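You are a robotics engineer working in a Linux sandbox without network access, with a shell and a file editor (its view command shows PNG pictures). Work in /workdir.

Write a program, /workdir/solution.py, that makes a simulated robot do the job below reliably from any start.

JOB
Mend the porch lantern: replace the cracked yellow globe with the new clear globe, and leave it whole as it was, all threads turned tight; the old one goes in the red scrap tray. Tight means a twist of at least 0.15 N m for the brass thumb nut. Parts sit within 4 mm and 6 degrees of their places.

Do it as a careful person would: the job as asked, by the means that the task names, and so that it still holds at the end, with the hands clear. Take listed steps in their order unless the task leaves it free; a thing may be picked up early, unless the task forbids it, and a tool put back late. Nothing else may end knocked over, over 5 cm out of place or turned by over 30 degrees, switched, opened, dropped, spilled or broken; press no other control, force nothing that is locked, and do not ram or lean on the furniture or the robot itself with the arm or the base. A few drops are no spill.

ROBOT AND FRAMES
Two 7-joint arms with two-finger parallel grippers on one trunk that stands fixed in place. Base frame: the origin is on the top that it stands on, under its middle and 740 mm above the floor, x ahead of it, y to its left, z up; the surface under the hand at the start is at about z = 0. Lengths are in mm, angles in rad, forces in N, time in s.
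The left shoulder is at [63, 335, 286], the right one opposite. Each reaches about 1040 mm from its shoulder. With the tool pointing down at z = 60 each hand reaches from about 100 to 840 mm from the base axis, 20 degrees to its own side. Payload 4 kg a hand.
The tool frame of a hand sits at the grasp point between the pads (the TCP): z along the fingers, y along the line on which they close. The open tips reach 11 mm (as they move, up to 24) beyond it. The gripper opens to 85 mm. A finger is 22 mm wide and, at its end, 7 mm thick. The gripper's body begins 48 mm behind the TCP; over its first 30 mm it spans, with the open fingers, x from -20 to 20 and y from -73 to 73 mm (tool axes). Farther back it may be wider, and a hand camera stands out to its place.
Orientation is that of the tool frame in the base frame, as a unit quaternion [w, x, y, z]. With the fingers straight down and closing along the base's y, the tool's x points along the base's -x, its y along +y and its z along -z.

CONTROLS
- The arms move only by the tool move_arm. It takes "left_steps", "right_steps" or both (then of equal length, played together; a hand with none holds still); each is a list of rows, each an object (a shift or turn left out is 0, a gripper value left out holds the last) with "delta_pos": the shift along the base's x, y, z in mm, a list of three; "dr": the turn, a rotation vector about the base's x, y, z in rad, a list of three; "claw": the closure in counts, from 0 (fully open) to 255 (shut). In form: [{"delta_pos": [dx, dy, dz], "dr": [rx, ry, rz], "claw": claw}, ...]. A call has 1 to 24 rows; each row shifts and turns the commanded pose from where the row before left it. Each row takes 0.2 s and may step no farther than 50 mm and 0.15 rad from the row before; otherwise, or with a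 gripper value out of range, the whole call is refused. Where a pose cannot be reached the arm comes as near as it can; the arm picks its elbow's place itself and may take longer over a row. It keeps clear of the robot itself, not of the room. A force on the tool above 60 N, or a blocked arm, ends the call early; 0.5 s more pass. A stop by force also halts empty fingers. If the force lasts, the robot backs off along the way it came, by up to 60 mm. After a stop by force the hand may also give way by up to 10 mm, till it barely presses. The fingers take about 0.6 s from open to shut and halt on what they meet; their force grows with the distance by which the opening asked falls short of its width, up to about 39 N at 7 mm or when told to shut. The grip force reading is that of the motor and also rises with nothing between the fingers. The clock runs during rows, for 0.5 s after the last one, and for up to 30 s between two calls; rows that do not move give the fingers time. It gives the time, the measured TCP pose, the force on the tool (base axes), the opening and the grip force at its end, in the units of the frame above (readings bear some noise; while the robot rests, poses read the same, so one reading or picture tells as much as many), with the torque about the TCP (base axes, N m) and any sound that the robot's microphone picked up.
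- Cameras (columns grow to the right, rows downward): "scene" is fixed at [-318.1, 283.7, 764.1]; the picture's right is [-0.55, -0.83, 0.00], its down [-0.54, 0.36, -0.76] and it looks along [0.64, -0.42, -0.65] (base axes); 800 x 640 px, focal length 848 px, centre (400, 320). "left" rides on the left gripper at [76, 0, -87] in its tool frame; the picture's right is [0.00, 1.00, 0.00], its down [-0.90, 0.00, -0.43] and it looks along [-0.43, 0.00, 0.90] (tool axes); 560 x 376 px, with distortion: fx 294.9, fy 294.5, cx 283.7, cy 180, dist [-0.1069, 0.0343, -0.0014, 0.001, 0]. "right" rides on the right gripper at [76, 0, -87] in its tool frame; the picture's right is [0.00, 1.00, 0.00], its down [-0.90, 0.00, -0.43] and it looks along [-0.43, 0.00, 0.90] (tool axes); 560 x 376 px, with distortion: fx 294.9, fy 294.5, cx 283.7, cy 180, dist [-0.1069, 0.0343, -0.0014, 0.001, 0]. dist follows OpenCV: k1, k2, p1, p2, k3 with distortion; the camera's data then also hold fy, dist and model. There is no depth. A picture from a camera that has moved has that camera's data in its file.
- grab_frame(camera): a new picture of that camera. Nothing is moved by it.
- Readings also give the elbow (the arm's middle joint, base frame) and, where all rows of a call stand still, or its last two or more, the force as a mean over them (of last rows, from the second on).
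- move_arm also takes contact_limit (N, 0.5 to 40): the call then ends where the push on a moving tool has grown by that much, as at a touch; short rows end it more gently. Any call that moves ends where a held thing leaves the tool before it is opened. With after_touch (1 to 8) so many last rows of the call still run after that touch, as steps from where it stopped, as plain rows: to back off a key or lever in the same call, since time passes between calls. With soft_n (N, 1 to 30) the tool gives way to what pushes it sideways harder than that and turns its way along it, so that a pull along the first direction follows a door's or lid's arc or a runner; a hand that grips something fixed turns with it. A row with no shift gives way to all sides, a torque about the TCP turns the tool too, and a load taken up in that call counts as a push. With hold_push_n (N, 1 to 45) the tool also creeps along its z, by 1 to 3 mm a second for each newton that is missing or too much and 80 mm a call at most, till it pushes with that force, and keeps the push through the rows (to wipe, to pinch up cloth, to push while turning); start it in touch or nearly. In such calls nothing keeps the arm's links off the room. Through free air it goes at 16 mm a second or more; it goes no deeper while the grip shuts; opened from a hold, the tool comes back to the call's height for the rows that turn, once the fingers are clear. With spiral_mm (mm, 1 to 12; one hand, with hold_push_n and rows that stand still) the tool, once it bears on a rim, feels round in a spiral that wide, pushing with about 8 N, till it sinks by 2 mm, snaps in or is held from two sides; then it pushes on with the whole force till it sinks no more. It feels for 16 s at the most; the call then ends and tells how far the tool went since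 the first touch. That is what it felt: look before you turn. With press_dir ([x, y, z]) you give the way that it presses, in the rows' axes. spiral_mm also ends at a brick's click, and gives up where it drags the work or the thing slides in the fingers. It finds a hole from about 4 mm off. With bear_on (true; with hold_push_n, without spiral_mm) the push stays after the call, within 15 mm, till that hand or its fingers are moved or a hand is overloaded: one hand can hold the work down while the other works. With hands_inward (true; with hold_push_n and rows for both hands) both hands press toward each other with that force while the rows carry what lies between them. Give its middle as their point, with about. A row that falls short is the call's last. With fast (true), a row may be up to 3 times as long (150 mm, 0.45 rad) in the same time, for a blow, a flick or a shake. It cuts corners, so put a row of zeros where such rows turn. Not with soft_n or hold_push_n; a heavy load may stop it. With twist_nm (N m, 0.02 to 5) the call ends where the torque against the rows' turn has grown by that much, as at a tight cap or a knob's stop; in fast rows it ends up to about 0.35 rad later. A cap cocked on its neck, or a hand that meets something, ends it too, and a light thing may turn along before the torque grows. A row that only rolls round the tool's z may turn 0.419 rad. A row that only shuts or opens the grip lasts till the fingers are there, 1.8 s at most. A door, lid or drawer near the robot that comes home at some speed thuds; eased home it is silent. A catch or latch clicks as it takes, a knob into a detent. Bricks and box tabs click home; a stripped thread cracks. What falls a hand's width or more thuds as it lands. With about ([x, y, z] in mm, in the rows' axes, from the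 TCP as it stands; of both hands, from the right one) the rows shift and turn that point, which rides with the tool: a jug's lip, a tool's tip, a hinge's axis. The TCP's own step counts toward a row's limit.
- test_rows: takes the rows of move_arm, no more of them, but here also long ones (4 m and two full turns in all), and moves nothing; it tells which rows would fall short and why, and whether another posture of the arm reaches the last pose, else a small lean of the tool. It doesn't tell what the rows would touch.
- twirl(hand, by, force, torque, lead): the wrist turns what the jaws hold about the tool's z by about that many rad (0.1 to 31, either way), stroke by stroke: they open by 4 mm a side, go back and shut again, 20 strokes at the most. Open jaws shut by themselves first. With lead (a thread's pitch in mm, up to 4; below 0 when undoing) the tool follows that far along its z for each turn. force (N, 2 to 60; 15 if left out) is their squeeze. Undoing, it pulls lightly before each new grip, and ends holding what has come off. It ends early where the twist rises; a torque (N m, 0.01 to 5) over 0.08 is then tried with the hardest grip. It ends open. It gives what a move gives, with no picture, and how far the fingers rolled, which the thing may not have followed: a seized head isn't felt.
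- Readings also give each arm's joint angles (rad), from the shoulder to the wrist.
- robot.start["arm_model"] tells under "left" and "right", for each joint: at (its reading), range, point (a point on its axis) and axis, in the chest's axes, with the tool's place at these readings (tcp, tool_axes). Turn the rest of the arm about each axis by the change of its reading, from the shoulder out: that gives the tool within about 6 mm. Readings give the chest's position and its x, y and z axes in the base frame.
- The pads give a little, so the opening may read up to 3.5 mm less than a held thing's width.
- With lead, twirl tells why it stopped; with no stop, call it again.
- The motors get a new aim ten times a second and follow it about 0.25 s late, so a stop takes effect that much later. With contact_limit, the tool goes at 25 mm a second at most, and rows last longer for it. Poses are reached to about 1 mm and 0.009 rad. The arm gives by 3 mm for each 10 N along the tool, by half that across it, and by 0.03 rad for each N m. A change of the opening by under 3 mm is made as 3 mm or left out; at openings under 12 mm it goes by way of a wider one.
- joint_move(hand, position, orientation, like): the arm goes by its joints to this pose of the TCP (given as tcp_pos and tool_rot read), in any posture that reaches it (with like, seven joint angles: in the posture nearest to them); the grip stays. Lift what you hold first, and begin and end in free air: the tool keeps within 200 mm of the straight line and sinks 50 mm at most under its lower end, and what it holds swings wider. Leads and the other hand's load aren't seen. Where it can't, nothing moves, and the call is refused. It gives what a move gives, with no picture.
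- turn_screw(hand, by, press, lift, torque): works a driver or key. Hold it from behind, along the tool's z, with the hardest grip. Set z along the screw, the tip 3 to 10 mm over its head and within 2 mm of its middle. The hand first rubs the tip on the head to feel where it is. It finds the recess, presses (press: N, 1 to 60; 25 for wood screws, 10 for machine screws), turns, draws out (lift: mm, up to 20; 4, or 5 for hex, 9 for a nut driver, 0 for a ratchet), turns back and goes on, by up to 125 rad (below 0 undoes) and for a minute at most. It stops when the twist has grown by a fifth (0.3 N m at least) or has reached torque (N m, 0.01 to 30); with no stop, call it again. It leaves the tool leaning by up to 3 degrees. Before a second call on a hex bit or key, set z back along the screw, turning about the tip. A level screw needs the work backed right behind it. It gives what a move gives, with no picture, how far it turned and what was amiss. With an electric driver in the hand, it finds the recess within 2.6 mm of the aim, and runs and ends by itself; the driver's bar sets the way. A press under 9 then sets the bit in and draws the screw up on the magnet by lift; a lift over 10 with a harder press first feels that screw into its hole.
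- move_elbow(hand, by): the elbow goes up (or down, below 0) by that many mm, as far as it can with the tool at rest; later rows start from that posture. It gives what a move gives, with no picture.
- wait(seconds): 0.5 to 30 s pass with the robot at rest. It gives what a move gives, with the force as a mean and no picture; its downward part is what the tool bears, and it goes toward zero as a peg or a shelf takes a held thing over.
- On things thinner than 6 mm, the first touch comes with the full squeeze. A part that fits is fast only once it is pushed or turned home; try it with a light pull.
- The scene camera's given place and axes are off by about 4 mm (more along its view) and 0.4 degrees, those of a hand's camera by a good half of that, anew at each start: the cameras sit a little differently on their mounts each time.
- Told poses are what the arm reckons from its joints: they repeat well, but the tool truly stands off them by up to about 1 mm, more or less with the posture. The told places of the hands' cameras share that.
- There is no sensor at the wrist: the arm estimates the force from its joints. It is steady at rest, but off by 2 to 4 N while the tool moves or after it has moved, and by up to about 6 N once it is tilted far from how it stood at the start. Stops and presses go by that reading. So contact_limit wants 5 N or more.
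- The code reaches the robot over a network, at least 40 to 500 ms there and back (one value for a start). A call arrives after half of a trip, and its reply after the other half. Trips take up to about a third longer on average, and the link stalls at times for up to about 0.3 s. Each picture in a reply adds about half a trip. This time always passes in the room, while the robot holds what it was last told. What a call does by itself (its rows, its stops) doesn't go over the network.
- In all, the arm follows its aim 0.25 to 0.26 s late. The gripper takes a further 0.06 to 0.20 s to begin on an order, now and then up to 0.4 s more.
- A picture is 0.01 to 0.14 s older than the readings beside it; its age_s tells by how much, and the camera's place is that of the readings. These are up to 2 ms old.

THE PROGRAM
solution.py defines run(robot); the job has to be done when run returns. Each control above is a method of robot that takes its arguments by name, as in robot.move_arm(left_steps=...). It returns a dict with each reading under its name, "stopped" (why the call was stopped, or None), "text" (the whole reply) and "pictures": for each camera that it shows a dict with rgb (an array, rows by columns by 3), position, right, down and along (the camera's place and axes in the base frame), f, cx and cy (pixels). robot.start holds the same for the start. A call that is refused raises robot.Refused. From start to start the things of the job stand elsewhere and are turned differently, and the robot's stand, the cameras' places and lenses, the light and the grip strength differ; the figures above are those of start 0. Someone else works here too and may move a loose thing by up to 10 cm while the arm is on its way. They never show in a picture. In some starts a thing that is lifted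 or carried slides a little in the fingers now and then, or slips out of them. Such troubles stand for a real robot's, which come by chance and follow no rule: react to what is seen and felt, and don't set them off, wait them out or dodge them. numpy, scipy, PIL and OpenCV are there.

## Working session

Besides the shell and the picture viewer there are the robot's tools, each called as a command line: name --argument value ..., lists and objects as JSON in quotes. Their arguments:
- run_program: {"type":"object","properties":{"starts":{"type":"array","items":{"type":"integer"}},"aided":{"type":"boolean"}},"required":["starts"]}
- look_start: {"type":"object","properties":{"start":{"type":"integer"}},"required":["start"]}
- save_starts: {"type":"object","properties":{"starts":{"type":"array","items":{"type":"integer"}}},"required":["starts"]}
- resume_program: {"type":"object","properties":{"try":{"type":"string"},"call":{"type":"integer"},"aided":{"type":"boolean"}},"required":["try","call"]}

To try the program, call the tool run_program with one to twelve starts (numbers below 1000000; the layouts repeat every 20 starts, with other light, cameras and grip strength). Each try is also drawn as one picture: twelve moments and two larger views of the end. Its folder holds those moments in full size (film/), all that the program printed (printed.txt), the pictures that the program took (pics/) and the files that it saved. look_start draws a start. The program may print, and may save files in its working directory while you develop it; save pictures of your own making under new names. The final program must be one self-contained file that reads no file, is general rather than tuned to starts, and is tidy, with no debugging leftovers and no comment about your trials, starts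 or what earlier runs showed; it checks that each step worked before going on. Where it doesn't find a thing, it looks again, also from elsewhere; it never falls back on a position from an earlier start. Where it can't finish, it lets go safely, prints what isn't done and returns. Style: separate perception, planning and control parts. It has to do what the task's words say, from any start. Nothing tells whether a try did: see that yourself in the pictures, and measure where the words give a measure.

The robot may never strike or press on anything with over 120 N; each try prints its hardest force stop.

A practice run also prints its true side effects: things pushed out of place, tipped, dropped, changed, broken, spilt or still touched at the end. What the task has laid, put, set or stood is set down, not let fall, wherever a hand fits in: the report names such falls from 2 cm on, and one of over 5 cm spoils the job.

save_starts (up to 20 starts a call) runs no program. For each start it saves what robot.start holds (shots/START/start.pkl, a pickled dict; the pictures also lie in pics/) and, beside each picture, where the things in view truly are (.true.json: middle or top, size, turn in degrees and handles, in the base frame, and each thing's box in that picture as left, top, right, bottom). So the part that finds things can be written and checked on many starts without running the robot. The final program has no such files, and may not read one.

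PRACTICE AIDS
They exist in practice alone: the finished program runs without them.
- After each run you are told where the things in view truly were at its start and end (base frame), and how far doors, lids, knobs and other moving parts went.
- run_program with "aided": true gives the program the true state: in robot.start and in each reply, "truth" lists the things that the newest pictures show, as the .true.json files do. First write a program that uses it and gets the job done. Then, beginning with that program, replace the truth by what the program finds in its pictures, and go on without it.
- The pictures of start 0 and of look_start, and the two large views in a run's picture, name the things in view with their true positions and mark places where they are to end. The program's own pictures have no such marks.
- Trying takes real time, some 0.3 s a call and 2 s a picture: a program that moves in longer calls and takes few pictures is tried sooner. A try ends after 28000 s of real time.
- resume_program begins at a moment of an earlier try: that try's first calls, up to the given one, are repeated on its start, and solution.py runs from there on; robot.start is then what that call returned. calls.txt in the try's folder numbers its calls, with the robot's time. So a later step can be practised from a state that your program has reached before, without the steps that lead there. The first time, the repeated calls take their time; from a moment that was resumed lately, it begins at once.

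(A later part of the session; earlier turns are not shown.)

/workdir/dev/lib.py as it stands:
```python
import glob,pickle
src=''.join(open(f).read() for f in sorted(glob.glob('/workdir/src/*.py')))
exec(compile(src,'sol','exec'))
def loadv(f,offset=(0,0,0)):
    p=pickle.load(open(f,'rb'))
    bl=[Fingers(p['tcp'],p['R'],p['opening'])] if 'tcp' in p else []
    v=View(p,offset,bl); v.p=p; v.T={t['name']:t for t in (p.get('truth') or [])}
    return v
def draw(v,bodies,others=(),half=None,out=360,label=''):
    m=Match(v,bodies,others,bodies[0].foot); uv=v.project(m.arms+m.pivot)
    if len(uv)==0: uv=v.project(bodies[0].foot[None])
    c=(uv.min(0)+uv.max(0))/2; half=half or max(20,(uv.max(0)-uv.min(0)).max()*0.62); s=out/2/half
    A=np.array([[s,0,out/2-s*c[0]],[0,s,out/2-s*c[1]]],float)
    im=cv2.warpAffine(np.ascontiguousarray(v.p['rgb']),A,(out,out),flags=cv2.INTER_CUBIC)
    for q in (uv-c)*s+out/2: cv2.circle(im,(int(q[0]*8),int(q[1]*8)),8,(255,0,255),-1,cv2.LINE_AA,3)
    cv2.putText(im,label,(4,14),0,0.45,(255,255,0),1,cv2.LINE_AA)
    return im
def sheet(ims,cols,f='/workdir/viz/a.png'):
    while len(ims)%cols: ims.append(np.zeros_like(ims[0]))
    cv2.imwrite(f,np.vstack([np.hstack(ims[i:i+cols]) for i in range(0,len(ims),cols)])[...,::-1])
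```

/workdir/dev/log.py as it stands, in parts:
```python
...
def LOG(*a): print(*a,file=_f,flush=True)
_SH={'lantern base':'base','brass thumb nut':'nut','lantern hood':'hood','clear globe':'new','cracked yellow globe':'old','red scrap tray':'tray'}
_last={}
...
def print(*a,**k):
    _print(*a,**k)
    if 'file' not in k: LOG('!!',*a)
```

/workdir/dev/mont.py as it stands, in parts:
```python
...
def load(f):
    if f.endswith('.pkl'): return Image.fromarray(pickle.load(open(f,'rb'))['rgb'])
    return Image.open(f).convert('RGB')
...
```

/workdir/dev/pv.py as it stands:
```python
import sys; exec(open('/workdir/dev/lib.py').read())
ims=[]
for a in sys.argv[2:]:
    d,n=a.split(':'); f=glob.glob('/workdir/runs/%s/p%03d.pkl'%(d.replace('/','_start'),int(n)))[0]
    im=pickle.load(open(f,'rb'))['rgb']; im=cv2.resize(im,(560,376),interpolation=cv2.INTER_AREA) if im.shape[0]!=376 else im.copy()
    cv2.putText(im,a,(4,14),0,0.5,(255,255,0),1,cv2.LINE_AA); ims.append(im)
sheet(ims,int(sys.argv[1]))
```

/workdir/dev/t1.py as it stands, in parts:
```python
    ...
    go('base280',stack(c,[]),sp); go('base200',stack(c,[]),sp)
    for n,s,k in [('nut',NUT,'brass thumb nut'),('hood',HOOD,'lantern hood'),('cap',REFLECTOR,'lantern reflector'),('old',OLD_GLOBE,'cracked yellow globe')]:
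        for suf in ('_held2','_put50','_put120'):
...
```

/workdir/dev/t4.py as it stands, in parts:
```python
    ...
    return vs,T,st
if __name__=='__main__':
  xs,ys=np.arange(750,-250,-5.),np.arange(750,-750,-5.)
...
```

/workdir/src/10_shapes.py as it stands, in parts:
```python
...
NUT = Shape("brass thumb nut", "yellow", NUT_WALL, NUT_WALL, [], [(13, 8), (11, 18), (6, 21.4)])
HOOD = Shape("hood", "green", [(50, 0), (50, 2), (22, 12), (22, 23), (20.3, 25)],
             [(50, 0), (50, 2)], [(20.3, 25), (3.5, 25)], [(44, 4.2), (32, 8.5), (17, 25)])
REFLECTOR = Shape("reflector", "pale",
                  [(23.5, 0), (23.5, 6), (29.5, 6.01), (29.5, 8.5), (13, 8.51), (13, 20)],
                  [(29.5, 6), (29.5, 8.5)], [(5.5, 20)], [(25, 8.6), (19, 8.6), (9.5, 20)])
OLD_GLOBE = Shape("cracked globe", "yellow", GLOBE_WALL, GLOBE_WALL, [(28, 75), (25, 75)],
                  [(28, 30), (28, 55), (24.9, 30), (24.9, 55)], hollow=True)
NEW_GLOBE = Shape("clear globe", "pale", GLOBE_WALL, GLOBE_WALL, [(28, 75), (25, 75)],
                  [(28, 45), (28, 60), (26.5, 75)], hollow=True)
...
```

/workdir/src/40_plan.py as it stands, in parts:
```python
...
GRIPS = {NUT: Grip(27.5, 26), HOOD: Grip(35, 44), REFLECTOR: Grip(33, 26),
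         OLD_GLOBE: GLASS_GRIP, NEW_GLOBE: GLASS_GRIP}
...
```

View /workdir/viz/a.png

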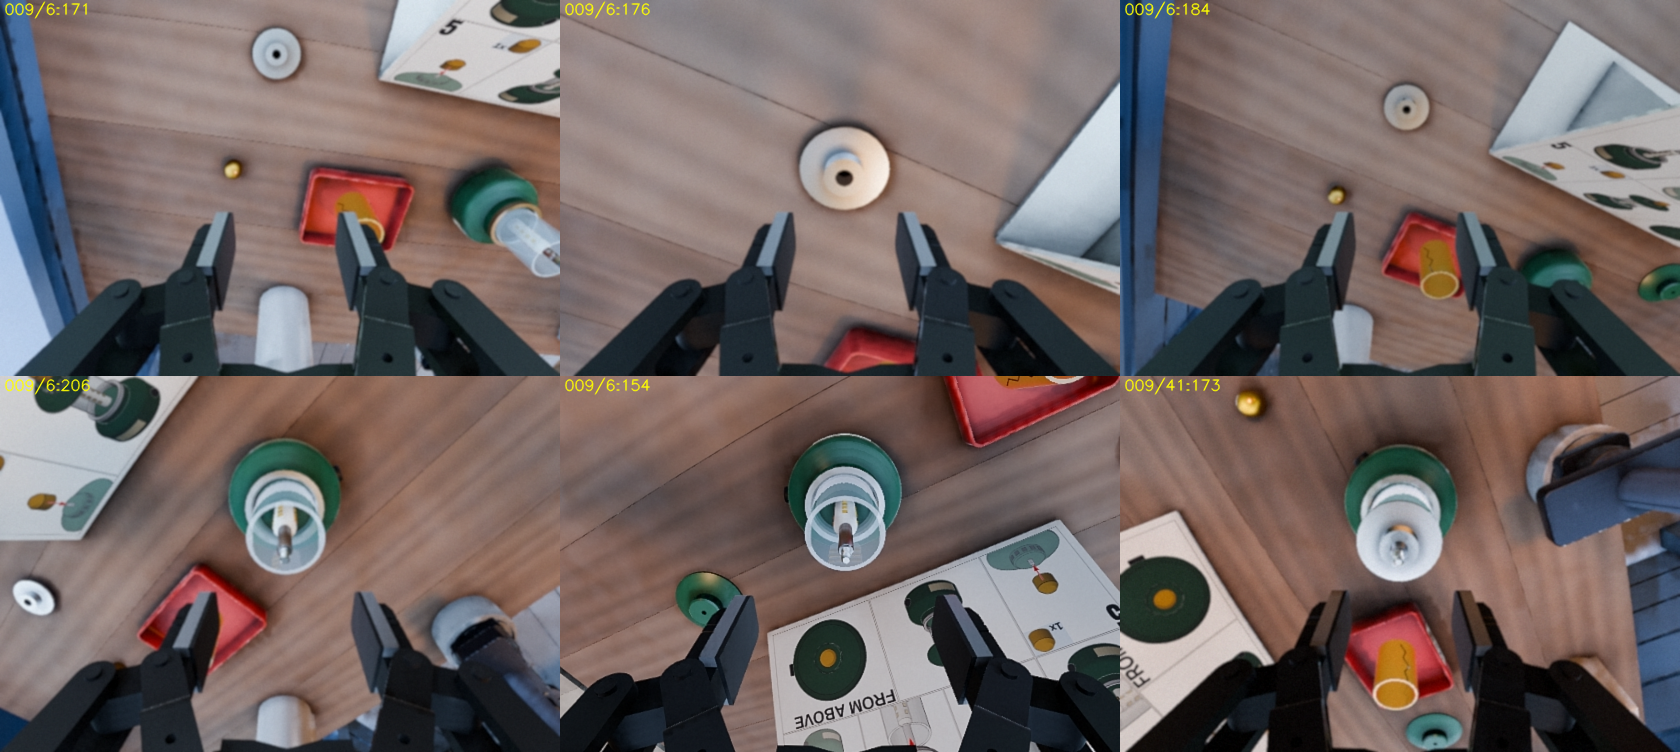

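```bash
cd /workdir && cat > dev/ctx.sh <<'E'
#!/bin/bash
# ctx.sh run/start pattern before after [nth]
L=/workdir/runs/${1/\//_start}/log.txt; n=$(grep -n "$2" $L | sed -n "${5:-1}p" | cut -d: -f1); echo "--- $1"; sed -n "$((n-$3>0?n-$3:1)),$((n+$4))p" $L | sed 's/ F\[/ [/; s/  *$//' | cut -c1-${W:-170}
E
chmod +x dev/ctx.sh; dev/ctx.sh 009/12 "did not get" 9 3; dev/ctx.sh 009/12 "does not stand" 18 6;  dev/ctx.sh 009/40 "does not stand" 4 1; dev/ctx.sh 009/54 "does not stand" 4 1; dev/ctx.sh 009/12 "has slid" 9 0; for i in 1 2 3; do dev/ctx.sh 009/43 "has slid" 9 0 $i | grep -v "m \["; done
```

```text
--- 009/12
#82 238s rm [329.4,-167.4,249.8] h-0.71 [-0,-2,-1] T0.14 o45.6/0 q0.1,-1.2
#83 Pr
  see lantern [329.3,-167.5,0.0] 0.66 (0.74)
#84 240s rm [329.0,-167.7,214.3] h-0.71 [-1,-2,-1] T0.02 o45.6/0 q-0.0,-1.2
#85 242s rm [329.0,-167.4,174.1] h-0.71 [-1,-1,-0] T0.03 o45.6/0 q-0.0,-1.2 co=6.0
#86 244s rm [328.9,-167.4,174.0] h-0.71 [-1,-1,-0] T0.04 o25.2/43 q-0.0,-1.2
#87 Pr
  HOLD [0.4,-0.0,33.0] bias [0.3,-0.0,0.3]
#88 245s rm [329.3,-167.9,220.9] h-0.71 [-0,-1,-1] T-0.05 o0.0/31 q-0.0,-1.2  r5 the held thing left the tool
!! Trying again: the right hand did not get to [ 329. -167.  223.].
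#89 247s rm [329.4,-167.8,220.8] h-0.71 [-0,-1,-1] T-0.06 o46.0/0 q-0.0,-1.2
#90 248s rm [329.2,-167.5,285.7] h-0.71 [1,-1,-1] T0.05 o46.0/0 q-0.0,-1.2
#91 249s rm [329.1,-167.5,310.1] h-0.71 [-1,-1,-0] T-0.03 o46.0/0 q-0.0,-1.2
--- 009/12
#128 304s rm [330.0,-167.1,260.5] h1.04 [0,-3,-2] T-0.17 o55.6/20 q-0.0,0.5
#129 306s rm [329.5,-167.0,355.3] h1.04 [0,-0,-2] T-0.11 o55.6/21 q-0.0,0.5
#130 308s rj [290.8,103.8,354.9] h1.58 [-0,-2,-1] T-0.01 o55.6/21 q-0.0,0.5
#132 Pr old[291,103,323]/-53/0
  see scrap tray [290.6,105.3,0.0] 0.61 (0.58)
#133 311s rm [291.0,105.3,199.3] h1.58 [-1,-2,-2] T0.09 o55.6/21 q-0.1,0.5
#134 Pr old[291,105,167]/-53/0
  see scrap tray [290.3,100.8,0.0] 0.79 (0.79)
#135 Pr old[291,105,168]/-53/0
  FOLLOW True [-0.5,-0.3,69.0] tilt -0 [0.68, 0.76]
#136 313s rm [290.6,101.5,157.9] h1.58 [-1,-1,-1] T0.03 o55.6/21 q-0.0,0.5
#137 318s rm [291.0,101.8,73.1] h1.58 [0,-1,-1] T-0.01 o55.6/20 q-0.0,0.5 co=6.0 r10 TOUCH
#138 319s rm [291.0,101.8,73.1] h1.58 [0,-1,-1] T-0.01 o75.6/0 q-0.0,0.5
#139 320s rm [290.7,101.1,85.6] h1.58 [-1,-1,-1] T-0.05 o75.6/0 q-0.0,0.5
#140 321s rm [290.3,101.5,138.9] h1.58 [0,-1,-1] T-0.04 o75.6/0 q-0.0,0.5
#141 Pr old[291,102,42]/-53/0
  see cracked globe [291.7,101.2,4.0] 0.38 (0.76)
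  search cracked globe []
!! Trying again: the cracked globe does not stand where it was put.
#142 322s rm [290.4,101.0,138.0] h1.58 [0,-1,-2] T-0.05 o75.6/0 q-0.0,0.5
#143 325s rm [291.3,101.5,285.3] h1.58 [-0,-1,-0] T-0.11 o75.6/0 q-0.1,0.5
#144 326s rm [291.3,101.2,310.8] h1.58 [0,-2,-1] T-0.05 o75.6/0 q-0.1,0.5
#145 328s rj [329.7,-168.0,310.3] h0.54 [-1,-1,-1] T-0.02 o75.6/0 q0.0,0.0
#146 Pr
  see lantern [342.6,-160.4,0.0] 0.39 (0.65)
--- 009/40
#121 288s lm [289.8,154.8,140.1] h-0.69 [1,2,-0] T0.03 o75.6/0 q0.0,0.0
#122 Pl old[290,155,42]/-91/0
  see cracked globe [290.1,154.7,4.0] 0.41 (0.78)
  search cracked globe []
!! Trying again: the cracked globe does not stand where it was put.
#123 290s lm [289.8,154.8,139.6] h-0.68 [1,2,-0] T0.02 o75.6/0 q0.0,0.0
--- 009/54
#132 315s rm [189.3,204.3,141.6] h1.34 [2,2,1] T-0.18 o76.0/0 q-0.0,-0.0
#133 Pr
  see cracked globe [188.2,206.1,4.0] 0.37 (0.84)
  search cracked globe []
!! Trying again: the cracked globe does not stand where it was put.
#134 316s rm [189.1,204.0,140.9] h1.34 [2,2,0] T-0.15 o76.0/0 q-0.0,-0.0
--- 009/12
#264 560s rm [327.4,-366.7,27.6] h-0.14 [1,-1,-1] T0.07 o26.0/43 q0.0,0.0
#265 Pr nut[327,-367,11]/17/0
  HOLD [-0.3,0.0,27.6] bias [-0.9,0.7,1.5]
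#266 562s rm [327.5,-366.9,57.5] h-0.14 [1,-0,-2] T0.06 o26.0/43 q0.0,0.0
#267 564s rm [326.4,-367.1,312.3] h-0.14 [0,-2,-2] T0.04 o26.0/43 q0.0,-0.0
#268 573s rj [328.5,-167.8,311.8] h-3.04 [0,-1,-1] T0.07 o26.0/42 q-0.2,2.7
#269 574s rm [328.2,-167.8,223.5] h-3.04 [-0,-1,-1] T0.04 o26.0/43 q-0.3,2.7
#270 Pr nut[330,-167,207]/-149/0
  FOLLOW True [-2.1,-1.0,27.5] tilt 0 [0.56, 0.75]
!! Trying again: the nut has slid in the fingers.
--- 009/43
#212 Pr nut[279,176,11]/-83/0
  HOLD [0.1,0.0,26.8] bias [0.1,-1.0,-0.8]
#215 419s rj [258.8,-44.6,313.0] h-2.62 [-0,-1,0] T0.09 o25.9/33 q-0.1,2.7
#217 Pr nut[258,-45,206]/56/0
  FOLLOW True [3.9,1.0,26.4] tilt -14 [0.41, 0.6]
!! Trying again: the nut has slid in the fingers.
--- 009/43
#238 Pr nut[258,155,11]/-86/1
  HOLD [0.1,0.0,27.2] bias [-0.1,-1.3,-0.4]
#241 464s rj [259.1,-45.1,312.5] h-2.63 [-1,-0,-0] T0.09 o25.9/34 q-0.1,2.7
#243 Pr nut[259,-45,206]/56/0
  FOLLOW True [-12.8,-0.5,20.3] tilt 61 [0.44, 0.52]
!! Trying again: the nut has slid in the fingers.
--- 009/43
#265 Pr nut[261,178,11]/-60/0
  HOLD [-0.1,-0.0,27.2] bias [0.1,-1.2,-0.4]
#268 514s rj [259.4,-45.4,312.5] h-2.63 [-1,0,-1] T0.06 o25.6/34 q-0.1,2.7
#270 Pr nut[259,-46,207]/81/0
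  FOLLOW True [-7.2,-0.1,26.0] tilt 30 [0.43, 0.5]
!! Trying again: the nut has slid in the fingers.
```

```bash
cd /workdir && python3 dev/pv.py 3 009/12:141 009/43:212 009/43:217 009/43:243 009/12:265 009/12:270; dev/ctx.sh 009/12 "did not get" -4 22 | grep -v "m \["; dev/ctx.sh 009/12 "does not stand" -6 30 | grep -v "m \["
```

```text
--- 009/12
--- 009/12dev/ctx.sh: line 3: n--4>0?n--4:1: arithmetic syntax error in expression (error token is "4>0?n--4:1")
dev/ctx.sh: line 3: n--6>0?n--6:1: arithmetic syntax error in expression (error token is "6>0?n--6:1")
```

View /workdir/viz/a.png

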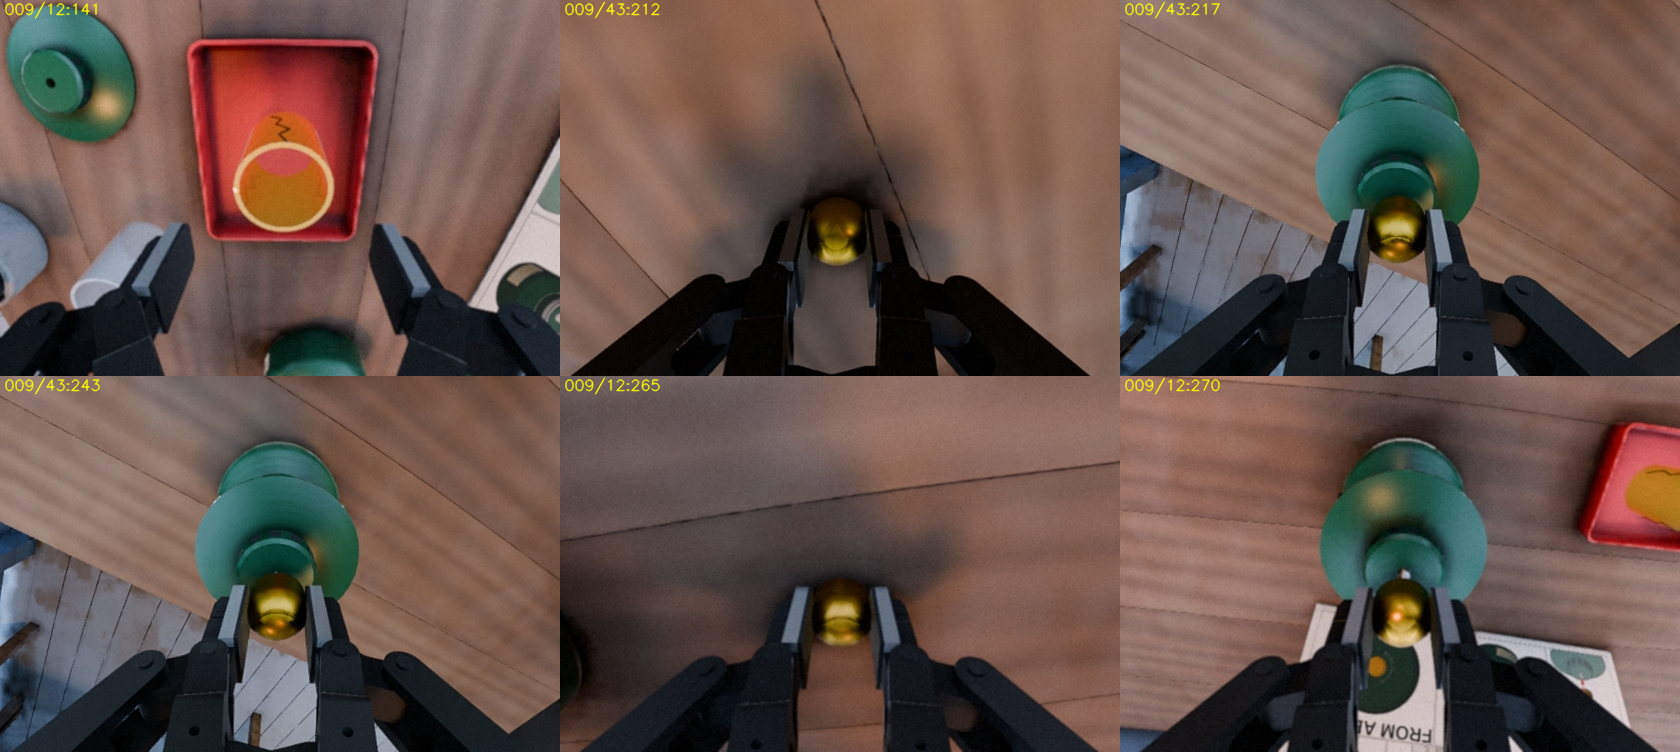

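```bash
cd /workdir && dev/ctx.sh 009/40 "has no room" 20 16 | cut -c1-260; W=260 dev/ctx.sh 009/44 "did not meet" 10 5; W=260 dev/ctx.sh 009/47 "did not get" 9 4
```

```text
--- 009/40
#227 460s lm [293.3,-37.9,182.6] h-1.01 [1,1,1] T0.06 o64.3/0 q-0.0,-0.0
#228 461s lm [293.0,-37.1,194.6] h-1.01 [1,1,-0] T0.07 o64.3/0 q-0.0,-0.0
#229 462s lm [293.2,-37.4,251.2] h-1.01 [1,1,0] T0.05 o64.3/0 q-0.0,-0.0
#230 Pl hood[294,-38,161]/-109/0
  see lantern [292.6,-37.8,0.0] 0.65 (0.66)
  see hood [292.6,-37.7,148.0] 0.66 (0.68)
== DONE hood lantern real 2380
#231 464s lm [292.6,-38.0,309.8] h-1.01 [1,0,-1] T0.02 o64.3/0 q-0.0,-0.0
#232 467s lj [311.1,342.8,309.3] h0.05 [-0,-0,-1] T0.01 o64.3/0 q0.0,-0.0
#234 Pl
  see brass thumb nut [311.4,342.1,0.0] 0.77 (0.81)
#235 469s lm [311.1,342.6,93.0] h0.05 [1,0,1] T0.09 o46.3/0 q0.0,0.0
#236 Pl nut[297,308,11]/51/0
  see brass thumb nut [308.7,334.8,0.0] 0.17 (0.22)
  search brass thumb nut [('[305.0,328.0]', 0.71), ('[334.0,195.0]', 0.0)]
#237 471s lm [311.6,342.1,310.4] h0.05 [1,1,-1] T0.03 o46.3/0 q0.0,-0.0
#238 472s lj [304.8,327.5,309.9] h-0.01 [1,1,0] T0.08 o46.3/0 q0.0,-0.0
#240 Pl nut[287,283,11]/52/0
  see brass thumb nut [285.8,305.3,0.0] 0.06 (0.19)
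  search brass thumb nut [('[287.0,283.0]', 0.76)]
!! Trying again: the left hand has no room at the brass thumb nut.
#241 473s lm [304.9,327.8,309.8] h-0.01 [1,1,0] T0.09 o46.3/0 q0.0,-0.0
#242 474s lm [305.3,327.8,355.0] h-0.01 [1,0,-0] T0.07 o46.3/0 q0.0,-0.0
#243 477s lj [280.1,470.4,475.6] h1.25 [1,-0,0] T0.10 o46.3/0 q0.1,-0.7
#244 481s rj [292.3,-37.3,309.7] h1.34 [0,1,-1] T0.05 o85.2/0 q-0.0,0.4
#245 Pr
  see lantern [293.0,-36.3,0.0] 0.66 (0.68)
#246 483s rm [293.2,-35.9,249.3] h1.34 [0,0,1] T0.14 o60.5/0 q-0.0,0.4
#247 Pr
  see lantern [292.7,-36.7,0.0] 0.67 (0.68)
#248 Pr
#249 494s rj [293.0,-36.2,248.9] h-1.80 [-0,1,0] T0.07 o60.5/0 q0.1,-2.7
#250 Pr
  CAL [292.9,-37.3,0.0] [0.3,0.2,0.7]
#251 495s rm [293.0,-36.3,310.5] h-1.80 [1,0,-1] T-0.08 o60.5/0 q0.0,-2.7
#252 504s rj [280.4,263.9,309.6] h1.22 [0,2,-0] T0.04 o60.5/0 q-0.1,-0.0
#254 Pr
--- 009/44
#44 174s rm [289.4,-111.6,212.8] h-2.82 [1,-1,1] T-0.03 o25.6/37 q0.5,2.8
#45 Pr nut[291,-112,198]/-180/0
#46 176s rm [289.3,-111.4,217.7] h-2.82 [2,-0,1] T-0.01 o25.6/36 q0.5,2.8
#47 178s rm [289.5,-112.0,313.0] h-2.82 [1,-0,0] T0.07 o25.6/37 q0.4,2.7
#48 186s rj [309.8,-310.9,312.8] h0.08 [-0,-0,-0] T-0.12 o25.6/37 q0.0,0.0
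#50 Pr nut[307,-312,298]/-14/0
  FOLLOW True [-3.8,0.3,25.5] tilt 7 [0.42, 0.82]
#51 188s rm [309.7,-310.4,111.0] h0.08 t7 [1,2,-0] T0.19 o25.6/37 q0.0,0.0
#52 195s rm [311.2,-310.9,73.4] h0.08 t7 [1,0,1] T0.12 o25.6/37 q-1.5,-1.6 co=6.0 right hand out of reach, approached as far as the arm can: row 5 (row 5: joint 4 at its end (1 is at the shoulder); short by 10.0 mm and 0.0 rad)
#53 196s rm [313.4,-310.4,64.6] h0.08 t7 [-0,-0,0] T0.20 o25.6/36 q-1.5,-1.6 co=6.0 right hand out of reach, approached as far as the arm can: row 2 (row 2: joint 4 at its end (1 is at the shoulder); short by 10.0 mm and 0.0 rad)
!! Trying again: the brass thumb nut did not meet the surface where it should.
#54 200s rm [313.0,-310.7,285.3] h0.08 t7 [1,-1,-2] T0.19 o25.6/37 q-2.2,-1.1
#55 202s rm [313.1,-310.6,312.8] h0.08 t7 [0,-0,1] T0.05 o25.6/37 q-2.2,-1.1
#56 joint_move was refused: it found no way there; nothing moved
!! Also, joint_move was refused: it found no way there; nothing moved.
#57 joint_move was refused: it found no way there; nothing moved
--- 009/47
#137 Pl
  see clear globe [214.3,-244.4,0.0] 0.80 (0.81)
#138 356s lm [214.5,-244.7,107.2] h-1.81 [1,2,-0] T0.11 o76.4/0 q-0.0,0.5
#139 358s lm [214.9,-244.3,70.0] h-1.81 [0,0,0] T0.03 o76.4/0 q-0.0,0.5 co=6.0
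#140 360s lm [214.8,-244.2,69.9] h-1.81 [0,0,0] T0.03 o54.0/16 q-0.0,0.5
#141 Pl
  HOLD [0.4,0.0,69.9] bias [-0.4,1.2,0.6]
#142 361s lm [214.7,-244.3,100.0] h-1.81 [0,0,-1] T0.01 o54.0/16 q-0.0,0.5
#143 363s lm [214.7,-244.3,320.6] h-1.81 [1,0,0] T0.04 o50.8/0 q-0.0,0.5  heard: thud; r6 the held thing left the tool
!! Trying again: the left hand did not get to [ 214. -244.  355.].
#144 365s lm [214.8,-244.3,320.9] h-1.81 [2,2,-1] T0.04 o75.6/0 q-0.0,0.5
#145 367s lj [341.7,-172.8,310.3] h-1.06 [0,1,-0] T0.09 o75.6/0 q0.0,0.0
#146 Pl new[375,-335,28]/62/90
  see lantern [348.2,-186.1,0.0] 0.51 (0.61)
```

```bash
cd /workdir && W=260 dev/ctx.sh 009/54 "did not get" 5 6 1;  W=260 dev/ctx.sh 009/54 "did not get" 8 4 2; W=230 dev/ctx.sh 009/54 "has no room" 10 3; tail -3 runs/009_start54/log.txt | cut -c1-200; grep -h "truth\|DONE" runs/009_start54/log.txt | tail -3
```

```text
--- 009/54
#44 173s lm [142.1,-0.8,213.4] h1.37 [1,0,2] T-0.29 o25.6/32 q-0.4,-2.8
#45 Pl nut[142,-1,198]/-168/0
#46 174s lm [142.1,-0.2,217.5] h1.37 [1,1,1] T-0.08 o25.6/32 q-0.4,-2.8
#47 176s lm [142.4,-0.6,312.9] h1.37 [-0,-2,1] T-0.05 o25.6/32 q-0.4,-2.8
#48 183s lj [179.7,-157.7,316.8] h-0.96 [-1,0,1] T-0.07 o0.0/26 q-0.1,-0.4  heard: thud; stopped the held thing left the tool
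!! Trying again: the left hand did not get to [ 182. -181.  312.].
#49 184s lm [179.7,-157.6,316.7] h-0.96 [-1,0,1] T-0.07 o45.6/0 q-0.1,-0.4
#50 186s lj [142.0,-0.6,309.6] h-1.33 [-1,0,1] T0.01 o45.6/0 q-0.0,0.0
#51 Pl nut[150,-95,12]/57/174
  see lantern [142.3,-1.9,0.0] 0.64 (0.66)
#52 187s lm [142.6,-2.1,250.1] h-1.33 [0,-1,2] T0.01 o60.9/0 q-0.0,-0.0
#53 Pl
--- 009/54
#263 Pl
  see brass thumb nut [154.7,-92.8,0.0] 0.43 (0.45)
  search brass thumb nut [('[155.0,-93.0]', 0.43), ('[123.0,-41.0]', 0.0)]
#264 559s lm [155.0,-92.8,91.9] h-1.62 [-0,0,2] T-0.04 o45.6/0 q-0.0,0.2
#265 Pl
  see brass thumb nut [152.5,-90.4,0.0] 0.42 (0.44)
  search brass thumb nut [('[152.0,-90.0]', 0.42), ('[7.0,-67.0]', 0.23), ('[90.0,-46.0]', 0.18)]
#266 560s lm [152.8,-92.8,62.0] h-1.62 [0,-0,17] T0.01 o45.6/0 q-0.0,0.2
!! Trying again: the left hand did not get to [152. -90.  54.].
#267 561s lm [152.7,-92.7,61.5] h-1.62 t1 [0,-1,17] T-0.02 o45.6/0 q-0.0,0.2
#268 565s lm [152.4,-90.3,277.6] h-1.62 [2,0,2] T-0.22 o45.6/0 q-0.0,0.3
!! Also, the left hand did not get to [152. -92. 285.].
#269 566s lm [152.1,-89.9,309.8] h-1.62 [-0,-0,0] T-0.11 o45.6/0 q-0.0,0.3
--- 009/54
#490 978s rj [144.1,-87.8,310.4] h-1.52 [2,1,-1] T-0.02 o60.1/0 q-0.1,-2.7
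#492 Pr
  see brass thumb nut [167.1,-69.1,0.0] 0.20 (0.52)
  search brass thumb nut [('[154.0,-95.0]', 0.39)]
#493 979s rm [144.5,-87.6,354.9] h-1.52 [1,3,-1] T-0.13 o60.1/0 q-0.1,-2.7
#494 986s rj [280.2,-470.1,475.9] h-1.25 [2,2,2] T-0.08 o60.1/0 q0.1,-0.7
#495 Ps
#496 Pl
#497 Pr
  search brass thumb nut [('[149.0,-104.0]', 0.57), ('[-280.0,-4.0]', 0.25), ('[-164.0,274.0]', 0.16)]
!! Trying again: the right hand has no room at the brass thumb nut.
#498 988s rm [280.3,-469.9,475.9] h-1.25 [2,2,2] T-0.07 o60.1/0 q0.1,-0.7
!! Stopped: the brass thumb nut could not be brought to its place. Not done: screw the thumb nut tight.
!! Trying again: the right hand has no room at the brass thumb nut.
#498 988s rm [280.3,-469.9,475.9] h-1.25 F[2,2,2] T-0.07 o60.1/0 q0.1,-0.7  
!! Stopped: the brass thumb nut could not be brought to its place. Not done: screw the thumb nut tight.
== DONE clear globe lantern real 2408
== DONE reflector lantern real 2690
== DONE hood lantern real 2848
```

```bash
cd /workdir && W=200 dev/ctx.sh 009/47 "refused" 32 1 | grep -v "m \["; head -c 600 runs/009_start47/calls.txt; echo; grep -n "^16[0-9] \|^17[0-2] " runs/009_start47/calls.txt | cut -c1-260 | tail -8;  W=200 dev/ctx.sh 009/40 "refused" 14 0
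```

```text
--- 009/47
#154 386s lj [329.7,-150.2,310.0] h-1.86 [2,2,-1] T0.01 o59.6/0 q-0.0,0.8
#155 Pl
#156 392s lj [329.6,-149.7,309.8] h-0.26 [1,2,-0] T0.14 o59.6/0 q0.0,-0.8
#157 Pl
  search lantern [('[336.0,-183.0]', 0.51), ('[510.0,-229.0]', 0.17), ('[561.0,-46.0]', 0.16)]
#158 400s lj [330.3,150.5,310.5] h-1.38 [1,1,-1] T0.04 o59.6/0 q-0.1,0.8
#159 Pl
#160 406s lj [330.1,149.9,309.8] h0.21 [1,0,-1] T0.15 o59.6/0 q-0.0,-0.8
#161 Pl
  search lantern [('[343.0,-170.0]', 0.27), ('[115.0,316.0]', 0.27), ('[136.0,227.0]', 0.1)]
#163 412s lj [280.0,470.0,476.2] h1.25 [2,1,-0] T0.14 o59.6/0 q0.0,-0.7
#164 415s rj [330.2,-399.3,309.6] h-1.05 [-0,-1,0] T-0.07 o75.6/0 q-0.1,-0.8
#165 Pr
#166 421s rj [329.8,-399.8,310.3] h0.55 [-0,-1,-0] T-0.18 o75.6/0 q-0.1,0.8
#167 Pr
  search lantern [('[342.0,-175.0]', 0.32), ('[41.0,-479.0]', 0.16), ('[488.0,-190.0]', 0.16)]
#169 430s rj [279.5,-470.0,475.9] h-1.25 [-1,-0,-2] T-0.16 o75.6/0 q0.0,-0.7
#170 435s lj [329.6,400.3,310.0] h-0.54 [1,2,-1] T0.08 o59.6/0 q-0.0,0.8
#171 Pl
#172 441s lj [329.7,399.7,310.3] h1.05 [2,1,0] T0.11 o59.6/0 q-0.1,-0.8
#173 Pl
  search lantern [('[111.0,139.0]', 0.24), ('[122.0,365.0]', 0.22), ('[199.0,554.0]', 0.17)]
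#175 447s lj [279.5,470.4,475.7] h1.25 [2,1,-1] T0.14 o59.6/0 q0.1,-0.7
#176 Ps
#177 Pl
#178 Pr
  search lantern [('[346.0,-177.0]', 0.74), ('[479.0,-215.0]', 0.3), ('[448.0,-191.0]', 0.29)]
  search clear globe [('[80.0,321.0]', 0.51), ('[381.0,-339.0]', 0.51), ('[83.0,-319.0]', 0.5)]
  search lantern [('[346.0,-177.0]', 0.74), ('[479.0,-215.0]', 0.3), ('[448.0,-191.0]', 0.29)]
#179 joint_move was refused: it found no way there; nothing moved
!! Trying again: joint_move was refused: it found no way there; nothing moved.
1 9.5 s joint_move
2 15.3 s joint_move
3 15.6 s grab_frame
4 15.9 s grab_frame
5 16.3 s grab_frame
6 27.5 s joint_move
7 27.8 s grab_frame
8 29.2 s move_arm
9 29.4 s grab_frame
10 29.9 s grab_frame
11 40.2 s joint_move
12 40.5 s grab_frame
13 42.0 s move_arm
14 43.0 s joint_move
15 43.2 s grab_frame
16 44.6 s move_arm
17 44.9 s grab_frame
18 46.0 s move_arm
19 47.8 s move_arm
20 49.2 s move_arm
21 57.9 s move_arm
22 63.5 s move_arm
23 65.0 s move_arm
24 73.8 s move_arm
25 79.7 s move_arm
26 81.1 s move_arm
27 89.8 s move_arm
28 95.8 s move_arm
29 97.4 s move_arm
30 106.2 s move_arm
31 112.2 s 
165:165 415.2 s grab_frame
166:166 420.8 s joint_move
167:167 421.0 s grab_frame
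168:168 424.7 s move_arm
169:169 429.9 s joint_move
170:170 435.1 s joint_move
171:171 435.3 s grab_frame
172:172 440.9 s joint_move
--- 009/40
#251 495s rm [293.0,-36.3,310.5] h-1.80 [1,0,-1] T-0.08 o60.5/0 q0.0,-2.7
#252 504s rj [280.4,263.9,309.6] h1.22 [0,2,-0] T0.04 o60.5/0 q-0.1,-0.0
#254 Pr
  see brass thumb nut [287.1,284.1,0.0] 0.81 (0.84)
#255 506s rm [287.7,284.8,92.8] h1.22 [0,-1,1] T0.03 o46.3/0 q-0.0,-0.0
#256 Pr
  see brass thumb nut [286.4,284.6,0.0] 0.76 (0.85)
#257 507s rm [286.3,284.6,53.4] h1.22 [0,-0,-1] T0.08 o46.3/0 q-0.0,-0.0
#258 509s rm [286.2,284.5,28.1] h1.22 [-0,1,1] T0.20 o46.3/0 q-0.0,-0.0 co=6.0
#259 510s rm [286.2,284.5,27.7] h1.22 [-0,0,1] T0.18 o25.7/32 q-0.0,-0.0
#260 Pr nut[286,284,11]/53/1
  HOLD [0.2,0.0,27.7] bias [-0.3,-1.0,1.2]
#261 511s rm [286.2,284.6,57.5] h1.22 [-1,1,-2] T-0.01 o25.7/32 q-0.0,-0.0
#262 516s rm [286.0,283.4,312.2] h1.22 [-1,-1,-1] T-0.01 o25.7/32 q-0.9,-0.0
#263 joint_move was refused: it found no way there; nothing moved
```

```bash
cd /workdir && python3 dev/pv.py 3 009/47:146 009/54:51 009/54:263 009/54:265 009/40:236 009/40:240
```

```text
(no output)
```

View /workdir/viz/a.png

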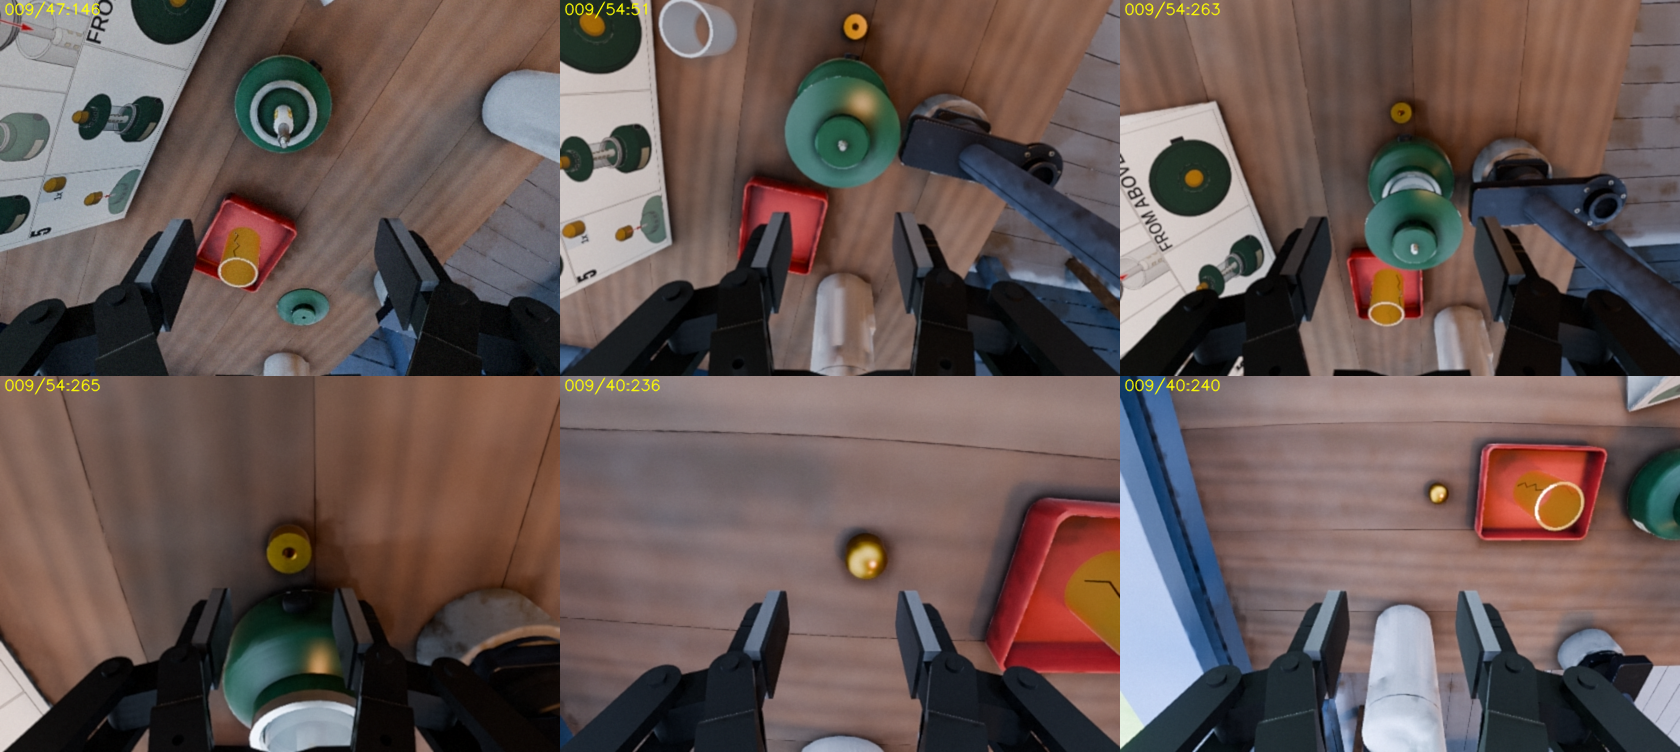

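```bash
cd /workdir && cat > dev/t9.py <<'E'
exec(open('/workdir/dev/lib.py').read())
import re,sys
NAMES={'brass thumb nut':NUT,'lantern hood':HOOD,'lantern reflector':REFLECTOR,'clear globe':NEW_GLOBE,'cracked yellow globe':OLD_GLOBE}
def holds(pat):
    for d in sorted(glob.glob('/workdir/runs/'+pat)):
        last=None; cur=None
        for l in open(d+'/log.txt'):
            m=re.match(r'#(\d+) P[lr]',l)
            if m: last=d+'/p%03d.pkl'%int(m[1])
            if l.startswith('  HOLD'):
                if cur: yield cur
                cur=[(last,eval(l.split()[1]))]
            if l.startswith('  FOLLOW'): cur.append((last,l.strip()))
        if cur: yield cur
def truth(p):
    best=None
    for t in p['truth'] or []:
        if t['name'] in NAMES:
            c=(np.array(t['centre'])-p['tcp'])@p['R']
            if math.hypot(*c[:2])<16 and 0<c[2]<50 and abs(p['opening']-GRIPS[NAMES[t['name']]].width)<4 and (best is None or c[2]<best[1][2]): best=(NAMES[t['name']],c,t['tilt'])
    return best
if __name__=='__main__':
  for h in holds(sys.argv[1]):
    for f,l in h[1:]:
        p=pickle.load(open(f,'rb')); t=truth(p)
        if t is None: continue
        d=t[1]+[0,0,t[0].height/2]-h[0][1]
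        if 'True' in l or np.abs(d).max()>1.6 or t[2]>2: print(f[18:].replace('_start','').replace('.pkl',''),t[0].name[-9:],'true d',np.round(d,1),'tilt',t[2],'| ref',h[0][1],l[7:])
E
python3 dev/t9.py '009*'; python3 - <<'E'
import pickle,glob,numpy as np
st=pickle.load(open(glob.glob('/workdir/runs/007*/start.pkl')[0],'rb'))
m=st['arm_model']['left']
for k in m: print(k,np.round(np.array(m[k],float),2).tolist())
p=pickle.load(open('/workdir/runs/009_start47/p146.pkl','rb')); print([t for t in p['truth'] if 'clear' in t['name']])
E
```

```text
start12/p050 thumb nut true d [-0.1  0.3 -0. ] tilt 1 | ref [0.6, -0.0, 26.3] True [3.5,1.0,26.3] tilt -8 [0.43, 0.75]
start12/p071 hood true d [-0.8  0.1 -1. ] tilt 0 | ref [0.2, -0.0, 34.7] True [-1.2,0.8,34.8] tilt 0 [0.55, 0.69]
start12/p135 ked globe true d [-0.4  0.1 -1. ] tilt 0 | ref [0.0, 0.0, 69.8] True [-0.5,-0.3,69.0] tilt -0 [0.68, 0.76]
start12/p221 reflector true d [ 3.  -0.2  6.5] tilt 1 | ref [0.3, 0.0, 33.3] True [3.7,-0.4,40.3] tilt -0 [0.27, 0.81]
start12/p244 hood true d [ 0.2 -0.5  3.7] tilt 0 | ref [0.1, -0.0, 35.3] True [1.8,-1.1,38.0] tilt 0 [0.33, 0.67]
start12/p270 thumb nut true d [-1.6  0.5 -0.1] tilt 0 | ref [-0.3, 0.0, 27.6] True [-2.1,-1.0,27.5] tilt 0 [0.56, 0.75]
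start12/p275 thumb nut true d [-1.1 -0.   0.1] tilt 0 | ref [-0.3, 0.0, 27.6] True [-0.4,-0.2,27.5] tilt 1 [0.53, 0.79]
start41/p072 hood true d [1.5 0.4 0.2] tilt 0 | ref [-0.4, -0.0, 35.4] True [0.9,-0.3,36.8] tilt 0 [0.47, 0.64]
start41/p139 ear globe true d [ 0.1 -0.2  0.3] tilt 0 | ref [-0.0, -0.0, 69.9] True [1.0,-0.1,70.4] tilt -0 [0.67, 0.73]
start41/p165 reflector true d [0.9 0.6 0.9] tilt 0 | ref [-0.1, 0.0, 33.3] True [-0.3,1.2,33.9] tilt 2 [0.77, 0.85]
start43/p117 ked globe true d [-1.6 -1.   0.1] tilt 1 | ref [-0.1, -0.0, 69.7] True [-0.4,0.1,69.4] tilt -1 [0.59, 0.8]
start43/p148 ear globe true d [-0.1 -0.6  5.7] tilt 0 | ref [0.3, 0.0, 70.2] True [-1.0,-0.4,76.9] tilt 0 [0.64, 0.8]
start43/p217 thumb nut true d [0.5 0.1 0.9] tilt 0 | ref [0.1, 0.0, 26.8] True [3.9,1.0,26.4] tilt -14 [0.41, 0.6]
start43/p222 thumb nut true d [0.6 0.1 1.2] tilt 0 | ref [0.1, 0.0, 26.8] True [1.3,0.1,26.8] tilt -4 [0.61, 0.72]
start43/p243 thumb nut true d [ 0.3 -0.2  0.4] tilt 0 | ref [0.1, 0.0, 27.2] True [-12.8,-0.5,20.3] tilt 61 [0.44, 0.52]
start43/p248 thumb nut true d [ 1.  -0.4 -0.2] tilt 1 | ref [0.1, 0.0, 27.2] True [-4.5,0.1,19.7] tilt 61 [0.43, 0.72]
start43/p270 thumb nut true d [ 0.7 -0.1 -0.2] tilt 0 | ref [-0.1, -0.0, 27.2] True [-7.2,-0.1,26.0] tilt 30 [0.43, 0.5]
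start43/p275 thumb nut true d [ 0.8 -0.5  0.1] tilt 0 | ref [-0.1, -0.0, 27.2] True [-0.5,0.4,28.2] tilt -2 [0.3, 0.72]
start43/p296 thumb nut true d [ 0.4  0.1 -0.6] tilt 0 | ref [0.2, -0.0, 27.6] True [1.2,1.0,27.6] tilt -3 [0.56, 0.67]
start44/p050 thumb nut true d [-2.4  0.9  0.3] tilt 0 | ref [-0.4, -0.0, 25.5] True [-3.8,0.3,25.5] tilt 7 [0.42, 0.82]
start44/p060 thumb nut true d [-2.5  0.6 -0.1] tilt 0 | ref [-0.4, -0.0, 25.5] False [-3.8,0.3,25.5] tilt 7 [0.82, 0.82]
start47/p050 thumb nut true d [-0.7  0.3  0.3] tilt 0 | ref [0.2, -0.0, 25.2] True [-2.8,-0.4,25.2] tilt 4 [0.41, 0.81]
start47/p071 hood true d [-1.1  0.7 -0.4] tilt 0 | ref [-0.1, 0.0, 35.0] True [-0.7,-1.2,35.5] tilt 0 [0.64, 0.71]
start47/p092 reflector true d [-0.8 -0.2 -0. ] tilt 0 | ref [-0.1, 0.0, 33.6] True [-1.1,0.8,31.0] tilt 0 [0.34, 0.72]
start47/p116 ked globe true d [-0.7  1.  -0.8] tilt 0 | ref [-0.2, 0.0, 70.1] True [-1.0,-0.6,69.5] tilt -0 [0.5, 0.77]
start6/p125 ked globe true d [ 0.2 -0.5  0. ] tilt 0 | ref [-0.4, 0.0, 70.5] True [-0.5,1.2,70.1] tilt -0 [0.47, 0.76]
start6/p147 ear globe true d [ 1.2 -0.3 -0. ] tilt 0 | ref [0.6, -0.0, 70.5] True [-1.6,-0.3,75.5] tilt -1 [0.44, 0.56]
start6/p223 hood true d [ 2.3 -0.4  0.3] tilt 0 | ref [-0.2, 0.0, 34.8] True [1.8,-1.4,34.6] tilt -0 [0.36, 0.7]
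at [0.7, 0.57, -0.06, 0.75, 0.03, 1.82, 2.4]
range [[-3.05, 3.05], [-2.2, 2.2], [-3.05, 3.05], [0.03, 2.53], [-3.05, 3.05], [-2.04, 2.04], [-3.05, 3.05]]
point [[60.0, 330.0, -128.3], [63.4, 334.1, 0.0], [155.1, 265.9, 176.8], [238.3, 188.2, 353.9], [383.1, 47.3, 405.4], [458.8, -22.0, 431.5], [458.7, -22.4, 264.1]]
axis [[0.0, 0.0, -1.0], [0.64, 0.77, 0.0], [0.42, -0.35, 0.84], [0.68, 0.73, -0.03], [0.72, -0.65, 0.25], [0.67, 0.74, -0.0], [0.0, -0.0, -1.0]]
slides [0.0, 0.0, 0.0, 0.0, 0.0, 0.0, 0.0]
tcp [458.8, -22.5, 122.0]
tool_axes [[-1.0, 0.0, -0.0], [0.0, 1.0, -0.0], [0.0, -0.0, -1.0]]
[{'name': 'clear globe', 'centre': [375.0, -335.0, 28.0], 'size': [56.0, 56.0, 75.0], 'yaw': 62.0, 'tilt': 90, 'foot_top_z': [-3.0, 59.0]}]
```

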